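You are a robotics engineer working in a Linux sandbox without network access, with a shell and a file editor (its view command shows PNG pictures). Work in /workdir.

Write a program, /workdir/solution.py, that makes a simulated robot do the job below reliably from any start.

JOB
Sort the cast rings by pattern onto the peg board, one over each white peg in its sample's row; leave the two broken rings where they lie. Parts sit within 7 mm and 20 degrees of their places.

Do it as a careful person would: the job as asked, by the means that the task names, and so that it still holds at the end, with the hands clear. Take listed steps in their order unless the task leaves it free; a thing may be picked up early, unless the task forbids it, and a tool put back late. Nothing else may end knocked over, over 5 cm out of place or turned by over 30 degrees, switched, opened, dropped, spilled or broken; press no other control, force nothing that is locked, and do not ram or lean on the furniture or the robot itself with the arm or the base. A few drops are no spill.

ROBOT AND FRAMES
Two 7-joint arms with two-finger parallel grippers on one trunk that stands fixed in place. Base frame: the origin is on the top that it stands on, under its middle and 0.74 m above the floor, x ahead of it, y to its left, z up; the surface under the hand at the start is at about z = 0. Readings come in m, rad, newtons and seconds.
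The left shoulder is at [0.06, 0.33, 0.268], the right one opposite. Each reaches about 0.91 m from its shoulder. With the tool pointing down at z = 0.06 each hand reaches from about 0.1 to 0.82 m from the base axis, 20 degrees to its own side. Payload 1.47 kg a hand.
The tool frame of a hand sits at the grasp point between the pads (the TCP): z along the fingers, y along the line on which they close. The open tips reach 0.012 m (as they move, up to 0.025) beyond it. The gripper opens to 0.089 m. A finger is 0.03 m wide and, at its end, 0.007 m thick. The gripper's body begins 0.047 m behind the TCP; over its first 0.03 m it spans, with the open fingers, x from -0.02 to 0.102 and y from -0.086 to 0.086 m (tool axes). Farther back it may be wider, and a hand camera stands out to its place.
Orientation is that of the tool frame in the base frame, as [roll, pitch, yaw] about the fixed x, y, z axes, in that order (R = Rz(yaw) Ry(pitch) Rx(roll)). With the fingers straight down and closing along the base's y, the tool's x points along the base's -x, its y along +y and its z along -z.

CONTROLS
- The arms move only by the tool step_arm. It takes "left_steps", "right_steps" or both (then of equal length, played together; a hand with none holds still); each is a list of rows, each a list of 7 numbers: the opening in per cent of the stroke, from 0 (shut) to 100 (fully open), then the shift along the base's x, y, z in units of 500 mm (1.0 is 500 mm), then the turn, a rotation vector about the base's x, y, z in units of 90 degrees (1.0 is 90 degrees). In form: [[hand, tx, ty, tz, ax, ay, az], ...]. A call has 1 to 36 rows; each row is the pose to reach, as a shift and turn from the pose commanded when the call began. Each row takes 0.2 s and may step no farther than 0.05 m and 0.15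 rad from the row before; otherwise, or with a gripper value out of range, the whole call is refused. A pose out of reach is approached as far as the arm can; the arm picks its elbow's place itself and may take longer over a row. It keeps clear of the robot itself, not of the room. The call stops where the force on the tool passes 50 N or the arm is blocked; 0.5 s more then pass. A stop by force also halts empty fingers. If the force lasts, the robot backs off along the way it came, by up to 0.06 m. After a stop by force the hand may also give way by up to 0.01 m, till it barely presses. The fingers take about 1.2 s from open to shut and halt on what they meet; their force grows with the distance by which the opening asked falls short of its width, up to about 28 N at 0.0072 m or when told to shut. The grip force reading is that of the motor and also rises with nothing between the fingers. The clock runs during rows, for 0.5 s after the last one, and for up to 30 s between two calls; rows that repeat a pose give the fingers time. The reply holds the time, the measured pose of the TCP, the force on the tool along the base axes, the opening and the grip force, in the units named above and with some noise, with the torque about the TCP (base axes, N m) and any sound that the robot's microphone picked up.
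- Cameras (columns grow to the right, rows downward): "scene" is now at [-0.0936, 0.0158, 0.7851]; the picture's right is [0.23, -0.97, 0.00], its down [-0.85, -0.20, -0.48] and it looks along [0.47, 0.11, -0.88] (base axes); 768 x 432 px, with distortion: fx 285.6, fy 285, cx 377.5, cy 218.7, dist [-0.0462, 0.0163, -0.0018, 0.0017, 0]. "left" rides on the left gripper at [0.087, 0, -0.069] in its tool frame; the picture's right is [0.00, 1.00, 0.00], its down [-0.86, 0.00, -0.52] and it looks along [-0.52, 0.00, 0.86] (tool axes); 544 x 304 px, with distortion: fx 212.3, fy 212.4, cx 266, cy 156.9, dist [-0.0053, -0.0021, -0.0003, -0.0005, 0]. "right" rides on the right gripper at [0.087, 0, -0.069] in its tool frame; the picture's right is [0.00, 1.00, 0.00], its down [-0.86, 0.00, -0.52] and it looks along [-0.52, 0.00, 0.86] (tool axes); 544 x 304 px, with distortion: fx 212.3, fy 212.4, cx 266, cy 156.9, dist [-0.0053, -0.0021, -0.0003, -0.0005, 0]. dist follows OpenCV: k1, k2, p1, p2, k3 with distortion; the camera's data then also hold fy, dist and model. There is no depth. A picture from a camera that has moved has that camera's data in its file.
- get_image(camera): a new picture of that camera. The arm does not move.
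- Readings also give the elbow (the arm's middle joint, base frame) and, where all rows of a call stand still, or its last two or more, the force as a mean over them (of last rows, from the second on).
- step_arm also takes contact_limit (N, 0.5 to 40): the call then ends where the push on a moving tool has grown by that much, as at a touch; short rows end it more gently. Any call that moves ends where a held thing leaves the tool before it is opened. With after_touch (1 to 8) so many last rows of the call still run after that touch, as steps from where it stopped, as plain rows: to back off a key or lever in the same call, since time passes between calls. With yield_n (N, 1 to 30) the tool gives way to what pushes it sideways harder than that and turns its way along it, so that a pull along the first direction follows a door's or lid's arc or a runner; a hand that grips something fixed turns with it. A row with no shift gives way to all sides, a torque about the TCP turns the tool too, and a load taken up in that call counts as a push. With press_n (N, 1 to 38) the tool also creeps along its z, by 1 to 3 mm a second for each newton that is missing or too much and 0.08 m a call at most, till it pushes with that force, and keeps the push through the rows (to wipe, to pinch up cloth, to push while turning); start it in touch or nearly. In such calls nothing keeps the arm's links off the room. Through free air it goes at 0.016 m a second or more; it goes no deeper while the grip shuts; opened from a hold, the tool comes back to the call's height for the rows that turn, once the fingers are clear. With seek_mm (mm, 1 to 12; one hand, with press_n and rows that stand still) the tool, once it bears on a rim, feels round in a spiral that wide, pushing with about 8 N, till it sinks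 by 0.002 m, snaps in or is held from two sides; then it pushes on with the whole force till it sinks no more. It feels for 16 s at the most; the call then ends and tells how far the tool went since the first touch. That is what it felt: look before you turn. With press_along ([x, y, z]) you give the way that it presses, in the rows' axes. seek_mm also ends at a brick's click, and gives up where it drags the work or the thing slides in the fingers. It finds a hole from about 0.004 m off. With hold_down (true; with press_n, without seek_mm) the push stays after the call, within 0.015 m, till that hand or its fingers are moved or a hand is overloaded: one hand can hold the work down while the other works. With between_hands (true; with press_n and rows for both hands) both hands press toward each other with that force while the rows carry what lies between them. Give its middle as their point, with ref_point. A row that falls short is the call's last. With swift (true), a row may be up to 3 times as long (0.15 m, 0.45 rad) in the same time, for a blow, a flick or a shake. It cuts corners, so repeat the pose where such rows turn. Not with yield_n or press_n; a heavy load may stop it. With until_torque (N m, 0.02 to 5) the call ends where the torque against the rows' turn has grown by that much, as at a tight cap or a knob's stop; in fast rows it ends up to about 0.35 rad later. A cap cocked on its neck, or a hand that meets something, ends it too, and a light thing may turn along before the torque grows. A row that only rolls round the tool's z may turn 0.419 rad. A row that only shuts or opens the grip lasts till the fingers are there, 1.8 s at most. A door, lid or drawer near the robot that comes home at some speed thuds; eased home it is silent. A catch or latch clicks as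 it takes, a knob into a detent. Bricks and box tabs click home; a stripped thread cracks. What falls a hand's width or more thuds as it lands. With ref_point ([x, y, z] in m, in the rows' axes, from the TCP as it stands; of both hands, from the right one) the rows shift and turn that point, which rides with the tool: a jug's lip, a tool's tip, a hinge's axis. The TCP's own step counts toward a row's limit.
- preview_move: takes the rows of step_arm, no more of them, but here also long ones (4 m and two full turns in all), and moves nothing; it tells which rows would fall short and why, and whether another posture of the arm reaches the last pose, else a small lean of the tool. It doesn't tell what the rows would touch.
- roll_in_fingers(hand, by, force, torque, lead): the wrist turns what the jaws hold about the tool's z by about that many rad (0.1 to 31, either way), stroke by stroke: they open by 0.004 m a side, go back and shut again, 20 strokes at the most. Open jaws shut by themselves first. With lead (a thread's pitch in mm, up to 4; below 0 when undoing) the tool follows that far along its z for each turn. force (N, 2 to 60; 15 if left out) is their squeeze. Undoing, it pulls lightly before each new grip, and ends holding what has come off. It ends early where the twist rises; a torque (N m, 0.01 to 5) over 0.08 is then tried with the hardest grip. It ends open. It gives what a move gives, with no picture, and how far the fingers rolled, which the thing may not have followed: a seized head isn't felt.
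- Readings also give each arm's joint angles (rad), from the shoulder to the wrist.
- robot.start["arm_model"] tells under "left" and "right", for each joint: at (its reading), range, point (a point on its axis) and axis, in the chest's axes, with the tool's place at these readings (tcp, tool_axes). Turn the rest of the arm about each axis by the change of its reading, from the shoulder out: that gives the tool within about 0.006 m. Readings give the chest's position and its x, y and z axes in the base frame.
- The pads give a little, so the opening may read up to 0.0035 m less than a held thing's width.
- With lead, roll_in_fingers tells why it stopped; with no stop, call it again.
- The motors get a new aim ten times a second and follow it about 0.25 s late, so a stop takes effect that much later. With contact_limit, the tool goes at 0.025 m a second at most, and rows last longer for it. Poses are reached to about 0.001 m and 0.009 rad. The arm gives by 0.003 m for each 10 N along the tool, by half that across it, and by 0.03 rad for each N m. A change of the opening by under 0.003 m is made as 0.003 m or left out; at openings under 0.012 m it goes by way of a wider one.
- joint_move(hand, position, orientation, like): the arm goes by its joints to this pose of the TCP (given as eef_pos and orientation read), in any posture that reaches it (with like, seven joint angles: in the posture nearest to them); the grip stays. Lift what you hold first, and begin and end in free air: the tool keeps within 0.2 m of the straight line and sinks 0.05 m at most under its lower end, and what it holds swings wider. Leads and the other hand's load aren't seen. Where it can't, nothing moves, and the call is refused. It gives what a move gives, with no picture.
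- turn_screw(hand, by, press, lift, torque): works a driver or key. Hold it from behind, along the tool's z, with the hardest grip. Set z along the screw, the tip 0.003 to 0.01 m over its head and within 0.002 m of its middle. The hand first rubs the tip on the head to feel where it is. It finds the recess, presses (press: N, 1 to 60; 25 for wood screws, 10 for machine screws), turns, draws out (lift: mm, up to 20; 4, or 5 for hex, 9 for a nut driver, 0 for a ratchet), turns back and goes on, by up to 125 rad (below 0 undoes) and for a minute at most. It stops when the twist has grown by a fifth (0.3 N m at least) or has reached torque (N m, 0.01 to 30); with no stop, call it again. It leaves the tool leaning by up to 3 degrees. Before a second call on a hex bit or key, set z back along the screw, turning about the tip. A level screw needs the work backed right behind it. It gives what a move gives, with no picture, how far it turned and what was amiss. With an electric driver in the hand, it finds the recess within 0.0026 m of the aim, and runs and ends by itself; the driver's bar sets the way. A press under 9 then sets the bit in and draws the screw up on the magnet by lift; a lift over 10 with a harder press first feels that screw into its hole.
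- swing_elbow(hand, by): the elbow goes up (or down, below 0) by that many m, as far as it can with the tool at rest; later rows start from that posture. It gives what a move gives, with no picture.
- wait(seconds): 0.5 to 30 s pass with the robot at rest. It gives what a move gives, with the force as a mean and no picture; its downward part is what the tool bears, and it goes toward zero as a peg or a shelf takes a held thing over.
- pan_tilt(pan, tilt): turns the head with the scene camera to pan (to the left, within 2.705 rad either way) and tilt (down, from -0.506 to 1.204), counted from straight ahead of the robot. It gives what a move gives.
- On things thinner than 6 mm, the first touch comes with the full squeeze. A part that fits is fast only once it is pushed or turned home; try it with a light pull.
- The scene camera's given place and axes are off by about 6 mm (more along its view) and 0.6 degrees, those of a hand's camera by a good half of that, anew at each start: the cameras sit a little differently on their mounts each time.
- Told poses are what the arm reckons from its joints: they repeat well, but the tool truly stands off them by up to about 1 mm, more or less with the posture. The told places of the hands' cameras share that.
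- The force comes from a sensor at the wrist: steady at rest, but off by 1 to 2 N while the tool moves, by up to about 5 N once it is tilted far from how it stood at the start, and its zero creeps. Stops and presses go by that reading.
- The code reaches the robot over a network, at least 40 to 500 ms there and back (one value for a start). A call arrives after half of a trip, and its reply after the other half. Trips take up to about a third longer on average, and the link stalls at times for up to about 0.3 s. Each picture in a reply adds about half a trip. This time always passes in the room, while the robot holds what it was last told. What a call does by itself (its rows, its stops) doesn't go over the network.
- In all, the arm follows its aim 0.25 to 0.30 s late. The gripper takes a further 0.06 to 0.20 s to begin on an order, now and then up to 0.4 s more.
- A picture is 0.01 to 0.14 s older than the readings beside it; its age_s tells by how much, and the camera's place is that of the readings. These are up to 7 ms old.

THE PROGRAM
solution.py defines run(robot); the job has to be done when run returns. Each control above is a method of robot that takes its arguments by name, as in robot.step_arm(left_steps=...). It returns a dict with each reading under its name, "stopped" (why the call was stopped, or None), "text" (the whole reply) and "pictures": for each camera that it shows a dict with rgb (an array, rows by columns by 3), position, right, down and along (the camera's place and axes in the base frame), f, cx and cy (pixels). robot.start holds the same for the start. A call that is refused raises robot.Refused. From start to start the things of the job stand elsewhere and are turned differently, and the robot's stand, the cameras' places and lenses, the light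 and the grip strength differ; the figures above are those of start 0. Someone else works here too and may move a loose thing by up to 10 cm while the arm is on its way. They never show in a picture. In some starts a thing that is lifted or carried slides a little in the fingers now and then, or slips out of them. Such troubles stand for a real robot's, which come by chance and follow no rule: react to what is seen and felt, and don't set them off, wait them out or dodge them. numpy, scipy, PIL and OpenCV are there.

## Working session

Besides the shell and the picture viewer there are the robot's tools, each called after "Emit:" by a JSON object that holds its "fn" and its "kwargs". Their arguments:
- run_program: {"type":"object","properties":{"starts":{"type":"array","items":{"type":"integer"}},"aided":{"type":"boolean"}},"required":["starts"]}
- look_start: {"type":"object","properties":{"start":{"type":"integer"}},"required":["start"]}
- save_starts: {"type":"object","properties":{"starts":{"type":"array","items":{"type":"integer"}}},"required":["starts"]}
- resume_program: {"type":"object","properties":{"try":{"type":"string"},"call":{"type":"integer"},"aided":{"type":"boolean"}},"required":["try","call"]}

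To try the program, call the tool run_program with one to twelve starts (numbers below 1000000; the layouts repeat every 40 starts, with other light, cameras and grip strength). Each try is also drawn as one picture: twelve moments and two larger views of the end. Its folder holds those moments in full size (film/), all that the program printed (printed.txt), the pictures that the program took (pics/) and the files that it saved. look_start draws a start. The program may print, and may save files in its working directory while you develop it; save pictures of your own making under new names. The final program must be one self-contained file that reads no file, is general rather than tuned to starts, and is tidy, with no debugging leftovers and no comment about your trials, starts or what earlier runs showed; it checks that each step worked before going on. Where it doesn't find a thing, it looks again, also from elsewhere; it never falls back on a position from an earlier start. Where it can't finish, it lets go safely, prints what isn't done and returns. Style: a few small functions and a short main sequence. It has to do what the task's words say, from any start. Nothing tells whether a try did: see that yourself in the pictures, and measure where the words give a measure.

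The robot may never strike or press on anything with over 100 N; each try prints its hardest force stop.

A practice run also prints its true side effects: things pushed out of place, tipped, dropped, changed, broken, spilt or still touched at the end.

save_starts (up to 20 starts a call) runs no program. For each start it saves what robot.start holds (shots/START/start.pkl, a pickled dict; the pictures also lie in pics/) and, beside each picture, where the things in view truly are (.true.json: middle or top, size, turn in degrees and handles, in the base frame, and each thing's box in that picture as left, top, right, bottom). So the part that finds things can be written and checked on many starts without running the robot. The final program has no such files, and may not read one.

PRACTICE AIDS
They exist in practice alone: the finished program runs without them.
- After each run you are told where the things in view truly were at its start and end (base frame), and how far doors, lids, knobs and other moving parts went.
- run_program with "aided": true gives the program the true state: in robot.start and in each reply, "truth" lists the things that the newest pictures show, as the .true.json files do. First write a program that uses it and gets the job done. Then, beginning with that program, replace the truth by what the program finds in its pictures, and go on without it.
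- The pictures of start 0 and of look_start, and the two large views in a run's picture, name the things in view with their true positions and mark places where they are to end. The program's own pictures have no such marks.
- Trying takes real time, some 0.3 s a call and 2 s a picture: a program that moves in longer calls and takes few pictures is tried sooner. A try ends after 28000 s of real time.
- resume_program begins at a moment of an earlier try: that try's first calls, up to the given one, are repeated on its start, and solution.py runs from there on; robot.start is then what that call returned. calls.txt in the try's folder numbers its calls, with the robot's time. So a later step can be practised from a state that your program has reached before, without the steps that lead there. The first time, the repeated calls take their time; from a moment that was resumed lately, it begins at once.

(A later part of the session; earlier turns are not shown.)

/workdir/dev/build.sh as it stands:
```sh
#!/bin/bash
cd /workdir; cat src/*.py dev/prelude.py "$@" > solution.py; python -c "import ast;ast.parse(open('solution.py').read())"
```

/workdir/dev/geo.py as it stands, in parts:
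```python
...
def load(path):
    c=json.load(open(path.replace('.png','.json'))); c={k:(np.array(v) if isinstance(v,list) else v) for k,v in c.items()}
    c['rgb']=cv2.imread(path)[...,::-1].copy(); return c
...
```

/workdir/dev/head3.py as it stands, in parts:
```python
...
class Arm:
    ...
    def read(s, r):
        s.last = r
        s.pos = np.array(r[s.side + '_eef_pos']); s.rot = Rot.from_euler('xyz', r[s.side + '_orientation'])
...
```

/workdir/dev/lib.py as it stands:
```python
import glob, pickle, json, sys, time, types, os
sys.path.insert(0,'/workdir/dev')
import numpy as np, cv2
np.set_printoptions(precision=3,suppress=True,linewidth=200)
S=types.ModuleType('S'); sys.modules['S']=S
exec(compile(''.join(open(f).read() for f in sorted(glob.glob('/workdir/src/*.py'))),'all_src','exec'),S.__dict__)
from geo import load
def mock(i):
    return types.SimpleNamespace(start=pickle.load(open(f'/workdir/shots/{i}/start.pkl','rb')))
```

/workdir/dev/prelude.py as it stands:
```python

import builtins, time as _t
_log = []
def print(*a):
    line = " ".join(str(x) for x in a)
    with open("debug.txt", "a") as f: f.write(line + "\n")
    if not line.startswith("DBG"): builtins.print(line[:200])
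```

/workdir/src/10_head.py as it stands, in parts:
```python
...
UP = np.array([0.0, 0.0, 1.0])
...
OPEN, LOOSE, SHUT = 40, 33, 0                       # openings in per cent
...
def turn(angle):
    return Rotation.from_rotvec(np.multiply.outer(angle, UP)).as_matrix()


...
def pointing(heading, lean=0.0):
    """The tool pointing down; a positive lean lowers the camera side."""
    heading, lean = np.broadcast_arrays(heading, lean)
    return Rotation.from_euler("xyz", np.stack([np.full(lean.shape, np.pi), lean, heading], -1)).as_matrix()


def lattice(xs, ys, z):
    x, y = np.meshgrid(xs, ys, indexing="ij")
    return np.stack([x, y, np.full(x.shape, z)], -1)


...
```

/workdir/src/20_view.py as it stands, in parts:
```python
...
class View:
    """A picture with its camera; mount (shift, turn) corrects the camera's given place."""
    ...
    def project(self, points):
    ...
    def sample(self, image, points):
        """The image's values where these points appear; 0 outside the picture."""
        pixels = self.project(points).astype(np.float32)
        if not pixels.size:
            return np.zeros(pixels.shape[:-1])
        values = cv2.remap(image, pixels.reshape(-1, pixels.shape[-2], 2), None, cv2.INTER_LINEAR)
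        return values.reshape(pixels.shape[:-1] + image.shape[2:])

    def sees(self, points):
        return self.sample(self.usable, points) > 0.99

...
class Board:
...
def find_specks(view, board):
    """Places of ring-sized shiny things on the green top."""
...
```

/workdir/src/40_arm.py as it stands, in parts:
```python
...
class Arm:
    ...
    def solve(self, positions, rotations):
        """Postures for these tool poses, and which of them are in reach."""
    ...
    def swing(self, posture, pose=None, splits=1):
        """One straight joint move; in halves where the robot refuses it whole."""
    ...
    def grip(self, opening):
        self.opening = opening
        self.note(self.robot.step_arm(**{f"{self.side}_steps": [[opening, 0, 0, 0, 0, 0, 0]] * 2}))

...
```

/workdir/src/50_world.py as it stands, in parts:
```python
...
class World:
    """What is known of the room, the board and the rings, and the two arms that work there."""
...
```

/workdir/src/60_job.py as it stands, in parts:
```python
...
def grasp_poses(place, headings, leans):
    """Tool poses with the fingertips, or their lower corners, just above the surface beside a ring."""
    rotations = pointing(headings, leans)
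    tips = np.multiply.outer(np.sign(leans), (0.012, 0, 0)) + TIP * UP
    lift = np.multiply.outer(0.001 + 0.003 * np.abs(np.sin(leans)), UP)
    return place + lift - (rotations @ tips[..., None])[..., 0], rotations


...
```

Emit:
{"fn": "run_program", "kwargs": {"starts": [0]}}

```text
start 0: the program crashed; ended at 27 s after 20 calls; force stops 0; side effects: none; picture: runs/015_start0/film.png
truly, at the start (base frame, m): cast band ring middle [0.292, 0.382, 0.003], turned -49.0 degrees; cast band ring middle [0.152, 0.359, 0.003], turned -86.0 degrees; cast band ring middle [0.215, 0.33, 0.003], turned 28.0 degrees; cast band ring middle [0.434, 0.254, 0.003], turned -1.0 degrees; cast band ring middle [0.534, 0.321, 0.003], turned -108.0 degrees; cast signet ring middle [0.174, 0.155, 0.003], turned 176.0 degrees; cast signet ring middle [0.545, -0.298, 0.003], turned 77.0 degrees; cast signet ring middle [0.397, -0.319, 0.003], turned -20.0 degrees; cast signet ring middle [0.53, -0.235, 0.003], turned -71.0 degrees; cast signet ring middle [0.233, 0.133, 0.003], turned -127.0 degrees; cast ribbed ring middle [0.339, 0.193, 0.004], turned -3.0 degrees; cast ribbed ring middle [0.41, -0.21, 0.004], turned 139.0 degrees; cast ribbed ring middle [0.484, 0.178, 0.004], turned -123.0 degrees; cast ribbed ring middle [0.192, -0.222, 0.004], turned 167.0 degrees; cast ribbed ring middle [0.44, -0.265, 0.004], turned -50.0 degrees; cast oval ring middle [0.264, -0.21, 0.006], turned -136.0 degrees
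truly, at the end (base frame, m): cast band ring middle [0.152, 0.359, 0.003], turned -86.0 degrees; cast band ring middle [0.215, 0.33, 0.003], turned 28.0 degrees; cast band ring middle [0.434, 0.254, 0.003], turned -1.0 degrees; cast band ring middle [0.534, 0.321, 0.003], turned -108.0 degrees; cast signet ring middle [0.174, 0.155, 0.003], turned 176.0 degrees; cast signet ring middle [0.545, -0.298, 0.003], turned 77.0 degrees; cast signet ring middle [0.397, -0.319, 0.003], turned -20.0 degrees; cast signet ring middle [0.53, -0.235, 0.003], turned -71.0 degrees; cast signet ring middle [0.233, 0.133, 0.003], turned -127.0 degrees; cast ribbed ring middle [0.339, 0.193, 0.004], turned -3.0 degrees; cast ribbed ring middle [0.41, -0.21, 0.004], turned 139.0 degrees; cast ribbed ring middle [0.484, 0.178, 0.004], turned -123.0 degrees; cast ribbed ring middle [0.192, -0.222, 0.004], turned 167.0 degrees; cast ribbed ring middle [0.44, -0.265, 0.004], turned -50.0 degrees; cast oval ring middle [0.264, -0.21, 0.006], turned -136.0 degrees; cast oval ring middle [0.458, -0.202, 0.006], turned 166.0 degrees
uld fall short: row 1, 2, 3 (row 1: the arm would meet the robot's body; short by 0.015 m and 0.0 rad; no clear posture reaches the last pose from here)
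0 0.55 0.1 [-0.318  3.045  0.964] left hand would fall short: row 1, 2, 3 (row 1: the arm would meet the robot's body; short by 0.006 m and 0.0 rad; another posture of the arm reaches the last pose)
0 0.55 0.11 [-0.277  3.012  0.957] every row is in reach
0 0.55 0.13 [-0.203  2.945  0.95 ] every row is in reach
0 0.3 0.09 [-0.936  3.323  1.054] left hand would fall short: row 1, 2, 3 (row 1: the arm would meet the robot's body; short by 0.018 m and 0.0 rad; no clear posture reaches the last pose from here)
0 0.3 0.1 [-0.821  3.286  0.976] left hand would fall short: row 1, 2, 3 (row 1: joint 4 at its end (1 is at the shoulder); short by 0.017 m and 0.0 rad; no clear posture reaches the last pose from here)
0 0.3 0.11 [-0.726  3.25   0.917] every row is in reach
0 0.3 0.13 [-0.575  3.181  0.836] every row is in reach
0 0.0 0.09 [-1.773  3.571  1.345] left hand would fall short: row 1, 2, 3 (row 1: joint 2, 4 at its end (1 is at the shoulder); short by 0.066 m and 0.0 rad; no clear posture reaches the last pose from here)
0 0.0 0.1 [-1.762  3.564  1.341] left hand would fall short: row 1, 2, 3 (row 1: joint 2, 4 at its end (1 is at the shoulder); short by 0.056 m and 0.0 rad; no clear posture reaches the last pose from here; it does with the tool turned by [-0.471, 0.244, 0.0] rad about the base axes)
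0 0.0 0.11 [-1.751  3.554  1.338] left hand would fall short: row 1, 2, 3 (row 1: joint 2, 4 at its end (1 is at the shoulder); short by 0.047 m and 0.0 rad; no clear posture reaches the last pose from here; it does with the tool turned by [-0.07, 0.244, 0.0] rad about the base axes)
0 0.0 0.13 [-1.65   3.513  1.279] left hand would fall short: row 1, 2, 3 (row 1: joint 2, 4 at its end (1 is at the shoulder); short by 0.027 m and 0.0 rad; another posture of the arm reaches the last pose)
Traceback (most recent call last):
  File "solution.py", line 990, in run
    arm.swing(q[0], (far, R))
    ~~~~~~~~~^^^^^^^^^^^^^^^^
  File "solution.py", line 493, in swing
    raise Trouble(reply["stopped"])
<run_path>.Trouble: stopped (left hand): the arm was blocked; the commanded pose is now the measured one
```

```bash
cd /workdir; cat > dev/exp.py <<'E'

import re
def run(robot):
    np.set_printoptions(precision=3, suppress=True, linewidth=200)
    world = World(robot)
    for arm in world.arms:
        arm.grip(OPEN)
        arm.swing(arm.rest_posture, arm.rest)
    arm = world.arms[0]
    bearing = 0.3
    out = turn(bearing)[:, 0]
    def row(p, R, op=OPEN):
        return [op, *((p - arm.position) / 0.5), *(Rotation.from_matrix(R @ arm.rotation.T).as_rotvec() / (np.pi / 2))]
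    for dh, leans in ((0, (0.3, 0.45, 0.55, 0.65)), (0.4, (0.55,)), (0.8, (0.55,)), (np.pi - 0.3, (-0.6, -0.8, -1.0, -1.2)), (np.pi - 0.7, (-0.6, -0.8, -1.0))):
        far, R = arm.base + 0.32 * out + 0.2 * UP, pointing(bearing + dh)
        q, good = arm.solve(far[None], R[None])
        arm.swing(q[0], (far, R))
        for lean in leans:
            res = []
            for dz, op in ((0, OPEN), (0, 28), (0.015, OPEN), (0.047, OPEN), (0.047, 28)):
                p, R = grasp_poses(arm.base + 0.07 * out, bearing + dh, lean)
                p = p + dz * UP
                rep = robot.preview_move(left_steps=np.array([row(p + 0.2 * out + 0.05 * UP, R, op), row(p + 0.1 * out, R, op), row(p, R, op)]).tolist())
                m = re.search(r"\(row (\d): (.*?); short by ([\d.]+) m and ([\d.]+)", rep["text"])
                res.append(f"{m.group(1)}:{m.group(2)[:7] if 'joint' in m.group(2) else m.group(2)[-5:]} r={70 + float(m.group(3)) * 1000:.0f} {m.group(4)}" if m else rep["text"][:30])
            builtins.print(round(dh, 2), lean, " | ".join(res))
E
dev/build.sh dev/exp.py
```

```text
(no output)
```

Emit:
{"fn": "run_program", "kwargs": {"starts": [0]}}

```text
start 0: the program ran to its end; ended at 34 s after 74 calls; force stops 0; side effects: none; picture: runs/016_start0/film.png
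truly, at the start (base frame, m): cast band ring middle [0.292, 0.382, 0.003], turned -49.0 degrees; cast band ring middle [0.152, 0.359, 0.003], turned -86.0 degrees; cast band ring middle [0.215, 0.33, 0.003], turned 28.0 degrees; cast band ring middle [0.434, 0.254, 0.003], turned -1.0 degrees; cast band ring middle [0.534, 0.321, 0.003], turned -108.0 degrees; cast signet ring middle [0.174, 0.155, 0.003], turned 176.0 degrees; cast signet ring middle [0.545, -0.298, 0.003], turned 77.0 degrees; cast signet ring middle [0.397, -0.319, 0.003], turned -20.0 degrees; cast signet ring middle [0.53, -0.235, 0.003], turned -71.0 degrees; cast signet ring middle [0.233, 0.133, 0.003], turned -127.0 degrees; cast ribbed ring middle [0.339, 0.193, 0.004], turned -3.0 degrees; cast ribbed ring middle [0.41, -0.21, 0.004], turned 139.0 degrees; cast ribbed ring middle [0.484, 0.178, 0.004], turned -123.0 degrees; cast ribbed ring middle [0.192, -0.222, 0.004], turned 167.0 degrees; cast ribbed ring middle [0.44, -0.265, 0.004], turned -50.0 degrees; cast oval ring middle [0.264, -0.21, 0.006], turned -136.0 degrees
truly, at the end (base frame, m): cast band ring middle [0.292, 0.382, 0.003], turned -49.0 degrees; cast band ring middle [0.152, 0.359, 0.003], turned -86.0 degrees; cast band ring middle [0.215, 0.33, 0.003], turned 28.0 degrees; cast band ring middle [0.434, 0.254, 0.003], turned -1.0 degrees; cast band ring middle [0.534, 0.321, 0.003], turned -108.0 degrees; cast signet ring middle [0.174, 0.155, 0.003], turned 176.0 degrees; cast signet ring middle [0.545, -0.298, 0.003], turned 77.0 degrees; cast signet ring middle [0.397, -0.319, 0.003], turned -20.0 degrees; cast signet ring middle [0.53, -0.235, 0.003], turned -71.0 degrees; cast signet ring middle [0.233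, 0.133, 0.003], turned -127.0 degrees; cast ribbed ring middle [0.339, 0.193, 0.004], turned -3.0 degrees; cast ribbed ring middle [0.41, -0.21, 0.004], turned 139.0 degrees; cast ribbed ring middle [0.484, 0.178, 0.004], turned -123.0 degrees; cast ribbed ring middle [0.192, -0.222, 0.004], turned 167.0 degrees; cast ribbed ring middle [0.44, -0.265, 0.004], turned -50.0 degrees; cast oval ring middle [0.264, -0.21, 0.006], turned -136.0 degrees
0 0.3 3:joint 4 r=107 0.0 | 3:joint 4 r=107 0.0 | 3: body r=107 0.0 | 3:joint 4 r=119 0.0 | 3:joint 4 r=119 0.0
0 0.45 3: body r=98 0.0 | 3: body r=98 0.0 | 3: body r=105 0.0 | 3: body r=108 0.0 | 3: body r=108 0.0
0 0.55 3: body r=95 0.0 | 3: body r=95 0.0 | 3: body r=104 0.0 | 3: body r=106 0.0 | 3: body r=106 0.0
0 0.65 3: body r=93 0.0 | 3: body r=93 0.0 | 3: body r=104 0.0 | 3: body r=104 0.0 | 3: body r=104 0.0
0.4 0.55 3: body r=102 0.0 | 3: body r=102 0.0 | 3: body r=112 0.0 | 3: body r=112 0.0 | 3: body r=112 0.0
0.8 0.55 3: body r=109 0.0 | 3: body r=109 0.0 | 3: body r=117 0.0 | 3: body r=117 0.0 | 3: body r=117 0.0
2.84 -0.6 3: body r=114 0.0 | 3: body r=114 0.0 | 3: body r=114 0.0 | 3: body r=112 0.0 | 3: body r=112 0.0
2.84 -0.8 3: body r=98 0.0 | 3: body r=98 0.0 | 3:joint 7 r=122 0.0 | 3: body r=108 0.0 | 3: body r=108 0.0
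2.84 -1.0 3: body r=94 0.0 | 3: body r=94 0.0 | 3: body r=103 0.0 | 3: body r=103 0.0 | 3: body r=103 0.0
2.84 -1.2 3: body r=91 0.0 | 3: body r=91 0.0 | 3: body r=99 0.0 | 3: body r=99 0.0 | 3: body r=99 0.0
2.44 -0.6 3: body r=109 0.0 | 3: body r=109 0.0 | 3: body r=117 0.0 | 3: body r=117 0.0 | 3: body r=117 0.0
2.44 -0.8 3: body r=106 0.0 | 3: body r=106 0.0 | 3: body r=114 0.0 | 3: body r=114 0.0 | 3: body r=114 0.0
2.44 -1.0 3: body r=103 0.0 | 3: body r=103 0.0 | 3: body r=111 0.0 | 3: body r=111 0.0 | 3: body r=111 0.0
```

```bash
cd /workdir; grep -h "identify \[ 0.1[45].* -0.28\|allot" runs/014_start3/debug.txt | cut -c1-130; echo; grep -h -B3 -A1 "fingers missed\|left the tool" runs/014_start4/debug.txt | cut -c1-170; echo; python - <<'E'
import glob,re,json,numpy as np
np.set_printoptions(precision=3,suppress=True,linewidth=200)
for f in sorted(glob.glob('runs/014_*/debug.txt')):
    L=open(f).read().split('\n'); out=[]
    for l in L:
        if l.startswith('DBG take'): t=l.split(); side,kind=t[2],t[3]; tw=re.search(r'\] (\d+) ',l).group(1)
        if l.startswith('DBG put'):
            z=float(l.split('[')[1].strip(' ]').split()[2])
            if z>3: out.append(f'{side[0]}/{kind}/{tw}:{z:.0f}')
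    sc=[float(l.split(') ')[1].split()[0]) for l in L if l.startswith('DBG seated')]
    print(f,out,np.sort(sc)[:6])
rs=[]
for i in range(20):
    th={tuple(t['centre']) for f in glob.glob(f'shots/{i}/pics/*.true.json') for t in json.load(open(f))['things']}
    for c in th:
        for s in (1,-1):
            d=np.array(c[:2])-(0.06,0.33*s)
            if np.hypot(*d)<0.125: rs.append((round(float(np.hypot(*d)),3),i,s,round(np.degrees(np.arctan2(d[1],d[0])))))
print(sorted(rs))
E
```

```text
DBG identify [ 0.1494 -0.2867  0.    ] signet 0.85 ribbed 0.07 [ 0.151  -0.286   0.      3.4692]
DBG identify [ 0.1493 -0.2849  0.    ] ribbed 0.92 signet 0.11 [ 0.1512 -0.2859  0.      3.5063]

DBG seated (0, 2) 0.73 [0.7247 0.8353] 2.0
DBG take left band [0.2707 0.2096 0.    ] 180 0.0 score 0.95 [-0.64  -0.279]
DBG stop stopped in row 7 (left hand): the force on the tool changed by as much as was asked; the c [0.2702 0.2092 0.0286] 0.0359
Looking again: the fingers missed the ring 0.0.
DBG board [ 0.2804 -0.0519  0.0001] mount [] misfit 0.19948206893066356 [10, 10, 8, 12, 10, 10]
--
DBG sweep 0.5 113 21
DBG posture off [ 0.253 -0.01  -0.147  2.22   0.147  0.688  2.686] [ 0.0001 -0.4889  0.      2.5849 -0.0001  1.0456  2.0002]
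DBG swing stop [ 0.5597 -0.2622  0.1987] 0.0357
Looking again: stopped (right hand): the held thing left the tool; the commanded pose is now the measured one.
DBG board [ 0.2804 -0.0519 -0.0006] mount [] misfit 0.18127747566911978 [10, 10, 8, 12, 10, 10]

runs/014_start0/debug.txt ['r/signet/180:4', 'r/oval/180:10', 'l/oval/180:11'] [0.5  0.56 0.65 0.68 0.69 0.69]
runs/014_start1/debug.txt [] [0.51 0.6  0.63 0.66 0.69 0.7 ]
runs/014_start3/debug.txt ['l/oval/180:11'] [0.58 0.59 0.61 0.61 0.64 0.65]
runs/014_start4/debug.txt [] [0.51 0.51 0.52 0.67 0.67 0.68]
runs/014_start6/debug.txt [] [0.6  0.61 0.64 0.64 0.7  0.76]
runs/014_start7/debug.txt [] [0.47 0.53 0.54 0.58 0.6  0.61]
[(0.087, 14, -1, 60), (0.091, 19, -1, 42), (0.096, 0, 1, 17), (0.096, 4, -1, 11), (0.096, 15, 1, -65), (0.1, 18, -1, 20), (0.102, 3, -1, 26), (0.102, 17, 1, 14), (0.109, 14, -1, -2), (0.111, 10, -1, -13), (0.112, 7, -1, -3), (0.112, 9, 1, -98), (0.113, 11, -1, 36), (0.116, 5, -1, 40), (0.117, 9, -1, -20), (0.119, 1, 1, 23), (0.12, 19, -1, -9), (0.121, 5, 1, -33), (0.122, 8, -1, 24), (0.123, 8, -1, -16), (0.124, 4, 1, -82), (0.124, 12, 1, -4)]
```

```bash
cd /workdir; grep -A12 "fingers missed" runs/014_start4/debug.txt | grep identify | cut -c1-130 | head -3; grep -n "seated" runs/014_start7/debug.txt | tail -20 | awk '$5<0.6' ; ls runs/014_start7/pics/*.png | wc -l; grep -n "refused\|pan_tilt" runs/014_start7/calls.txt | head -4; ls runs/014_start7/pics | grep scene.png | head -4; ls runs/014_start7/pics | head -400 | grep png | tail -3
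```

```text
DBG identify [0.2743 0.2122 0.    ] band 0.96 signet 0.14 [0.2749 0.2107 0.     8.5694]
171:DBG seated (1, 3) 0.54 [ 0.2543 -0.6103] 4.0
176:DBG seated (2, 3) 0.47 [ 0.9382 -0.4651] 2.0
178:DBG seated (2, 2) 0.53 [ 0.493  -0.0504] -6.0
318
5:5 17.3 s pan_tilt
615:615 1016.0 s pan_tilt
630:630 1040.4 s pan_tilt
645:645 1064.7 s pan_tilt
000_scene.png
008_scene.png
675_scene.png
690_scene.png
741_right.png
743_right.png
745_right.png
```

```bash
cd /workdir; ls runs/014_start7/pics | grep png | awk -F_ '$1>650 && $1<690' | tr '\n' ' '; cat dev/m.py | head -20; python - <<'E'
import cv2,glob,os,numpy as np
fs=[f for f in sorted(glob.glob('runs/014_start7/pics/*.png')) if 655<int(os.path.basename(f).split('_')[0])<675]
ims=[cv2.resize(cv2.imread(f)[:200,100:444],None,fx=1.6,fy=1.6,interpolation=cv2.INTER_CUBIC) for f in fs[-4:]]
cv2.imwrite('/tmp/m.png',np.vstack([np.hstack(ims[:2]),np.hstack(ims[2:])]))
E
```

```text
652_right.png 654_right.png 656_right.png 658_right.png 660_right.png 662_right.png 664_right.png 666_right.png 668_right.png 670_right.png 672_right.png 675_scene.png 677_right.png 679_right.png 681_right.png 683_right.png 685_right.png 687_right.png import sys,glob,cv2,numpy as np
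def mont(files,out,cols=3,flip=True,s=1):
    ims=[cv2.imread(f) for f in files]
    ims=[cv2.resize(i[::-1,::-1] if flip else i,None,fx=s,fy=s,interpolation=cv2.INTER_CUBIC) for i in ims]
    while len(ims)%cols: ims.append(ims[0]*0)
    cv2.imwrite(out,np.vstack([np.hstack(ims[r:r+cols]) for r in range(0,len(ims),cols)]))
if __name__=='__main__':
    mont(sys.argv[4:],sys.argv[1],int(sys.argv[2]),True,float(sys.argv[3]))
```

View /tmp/m.png

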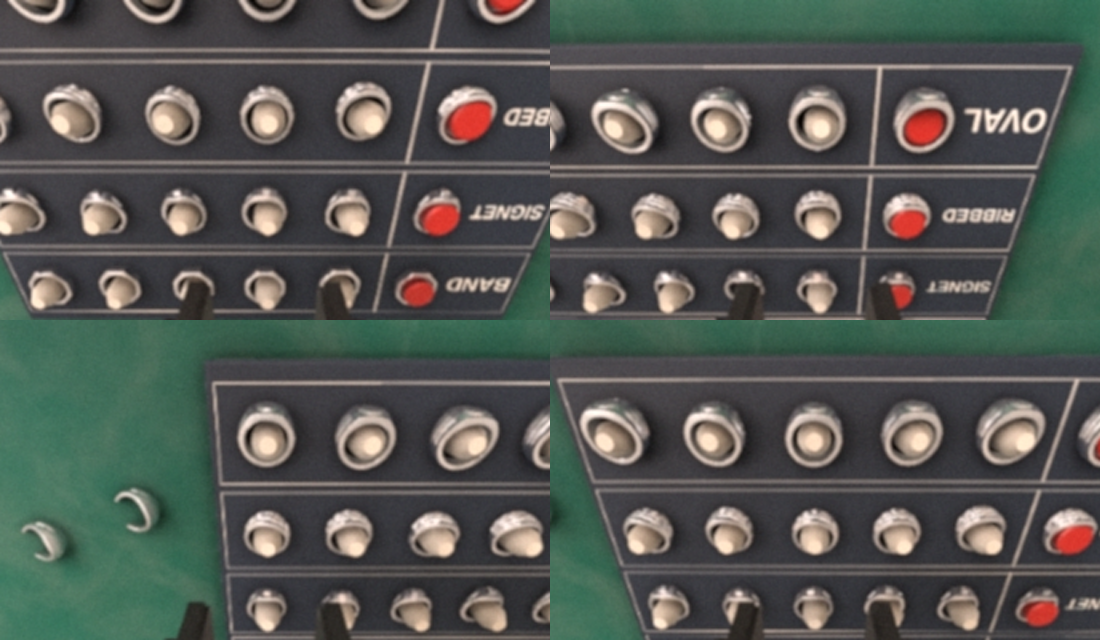

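```bash
cd /workdir; for s in 0 1 3 4 6 7; do grep -A1 "DBG take" runs/014_start$s/debug.txt | grep -B1 "DBG stop" | cut -c1-200 | sed 's/stopped in.*asked; the c\?//'; done; grep -h "swing stop" runs/014_start[46]/debug.txt; cat > dev/b.py <<'E'
from sim import *
ims=[]
for st in (4,6):
    f=sorted(glob.glob(f'runs/014_start{st}/pics/*scene.png'))[1]
    v=S.View(load(f),hand=False)
    pts=S.lattice(np.arange(0.9,-0.15,-0.0018),np.arange(0.6,-0.7,-0.0018),0.)
    ims.append(v.sample(v.rgb,pts).astype(np.uint8)[...,::-1])
cv2.imwrite('/tmp/m.png',np.hstack(ims))
E
python dev/b.py
```

```text
DBG take left band [0.214  0.3311 0.    ] 180 -0.4 score 0.94 [-0.211  -0.5042]
DBG stop  [0.3292 0.3293 0.0304] 0.0228
DBG take right signet [ 0.5799 -0.2334  0.    ] 330 0.2 score 0.86 [-0.2349  0.5371]
DBG stop [ 0.4788 -0.2631  0.0287] 0.0227
DBG take right signet [ 0.2622 -0.3544  0.    ] 0 0.2 score 0.82 [-0.7751 -0.421 ]
DBG stop [ 0.3255 -0.3551  0.0283] 0.0228
DBG take left band [0.0781 0.2062 0.    ] 90 0.55 score 0.91 [-0.1801  0.279 ]
DBG stop  [0.268  0.2077 0.0307] 0.0229
--
DBG take left band [0.2707 0.2096 0.    ] 180 0.0 score 0.95 [-0.64  -0.279]
DBG stop  [0.2702 0.2092 0.0286] 0.0359
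--
DBG take right oval [ 0.1553 -0.217   0.    ] 180 0.4 score 0.87 [-0.06    0.0751]
DBG stop [ 0.1181 -0.0898  0.0302] 0.0239
DBG take left band [0.5257 0.1562 0.    ] 135 0.2 score 0.96 [ 0.5371 -0.5114]
DBG stop  [0.4783 0.174  0.0282] 0.0231
--
DBG take left band [0.139 0.216 0.   ] 315 0.55 score 0.95 [-1.19  -0.178]
DBG stop  [0.1226 0.0894 0.0301] 0.0228
--
DBG take right ribbed [ 0.1733 -0.3343  0.    ] 180 0.55 score 0.88 [-0.3204 -0.1544]
DBG stop [ 0.3017 -0.3615  0.0308] 0.0228
DBG swing stop [0.5252 0.2166 0.1923] 0.0359
DBG swing stop [ 0.5597 -0.2622  0.1987] 0.0357
DBG swing stop [ 0.5652 -0.3316  0.1989] 0.0367
DBG swing stop [ 0.5654 -0.3317  0.1987] 0.0367
DBG swing stop [ 0.576  -0.1047  0.2263] 0.0349
DBG swing stop [ 0.5648 -0.4012  0.1994] 0.0367
DBG swing stop [0.5891 0.2175 0.2098] 0.0353
DBG swing stop [0.6086 0.2126 0.2061] 0.0353
DBG swing stop [0.591  0.2854 0.1753] 0.0371
```

View /tmp/m.png

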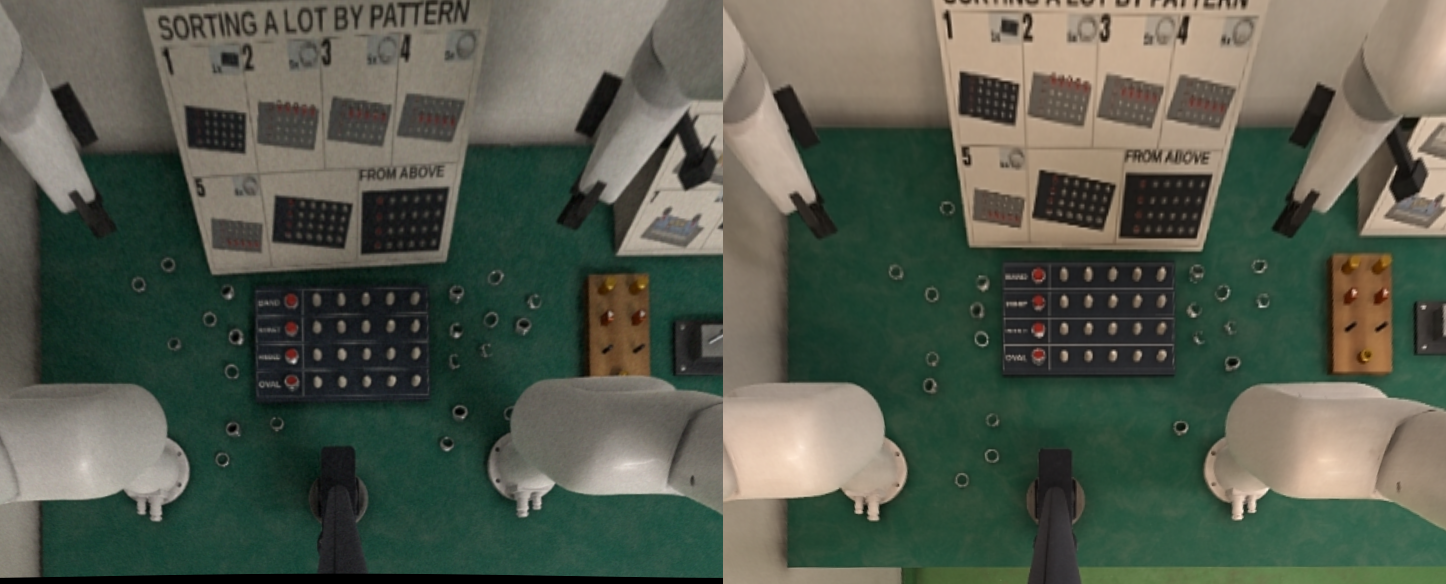

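```bash
cd /workdir; cat > dev/b.py <<'E'
from sim import *
P=np.array([[0.142,0.398,0.003]]); ims=[]
B=S.Board(np.array([0.2803,-0.0525,0.001]))
fs=sorted(glob.glob('runs/014_start4/pics/*.png'),key=lambda f:int(os.path.basename(f).split('_')[0]))[:170]
for f in fs:
    v=S.View(load(f),hand='scene' not in f)
    if v.sees(P)[0] and v.hand:
        px=v.project(P)[0]; sp=S.find_specks(v,B)
        print(os.path.basename(f),v.place,px,[s for s in sp if np.linalg.norm(s-P[0])<0.03])
        im=v.rgb.astype(np.uint8)[...,::-1].copy(); cv2.circle(im,tuple(px.astype(int).tolist()),20,(255,0,255),1); ims.append(im[:200])
ims=ims[:6]
while len(ims)%2: ims.append(ims[0]*0)
cv2.imwrite('/tmp/m.png',np.vstack([np.hstack(ims[i:i+2]) for i in range(0,len(ims),2)]))
E
python dev/b.py
```

```text
056_left.png [0.157 0.03  0.233] [  6.804 102.474] [array([0.139, 0.393, 0.005])]
162_left.png [0.127 0.243 0.164] [479.805  36.19 ] [array([0.144, 0.391, 0.005])]
193_left.png [0.179 0.3   0.264] [305.32   13.047] [array([0.144, 0.393, 0.005])]
202_left.png [0.267 0.42  0.21 ] [237.352  39.882] [array([0.139, 0.395, 0.005])]
209_left.png [0.114 0.439 0.287] [235.077 125.613] [array([0.144, 0.397, 0.005])]
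214_left.png [0.219 0.461 0.264] [182.233  94.466] [array([0.145, 0.396, 0.005])]
256_left.png [0.158 0.031 0.234] [  4.541 101.754] [array([0.137, 0.392, 0.005])]
307_left.png [0.179 0.34  0.264] [278.578  41.729] [array([0.144, 0.394, 0.005])]
314_left.png [0.3   0.447 0.261] [101.169  10.805] [array([0.146, 0.395, 0.005])]
323_left.png [0.227 0.46  0.21 ] [292.145  16.049] [array([0.139, 0.395, 0.005])]
326_left.png [0.146 0.428 0.264] [241.087 110.1  ] [array([0.144, 0.396, 0.005])]
330_left.png [0.299 0.46  0.264] [126.42   40.259] [array([0.145, 0.396, 0.005])]
443_left.png [0.181 0.3   0.264] [305.21   11.771] [array([0.144, 0.394, 0.005])]
449_left.png [0.267 0.42  0.21 ] [238.262  40.812] [array([0.139, 0.395, 0.005])]
451_left.png [0.277 0.448 0.233] [261.016  94.631] [array([0.14 , 0.396, 0.005])]
455_left.png [-0.003  0.097  0.287] [513.804 119.373] []
458_left.png [0.288 0.362 0.234] [383.624  48.084] [array([0.142, 0.4  , 0.005])]
```

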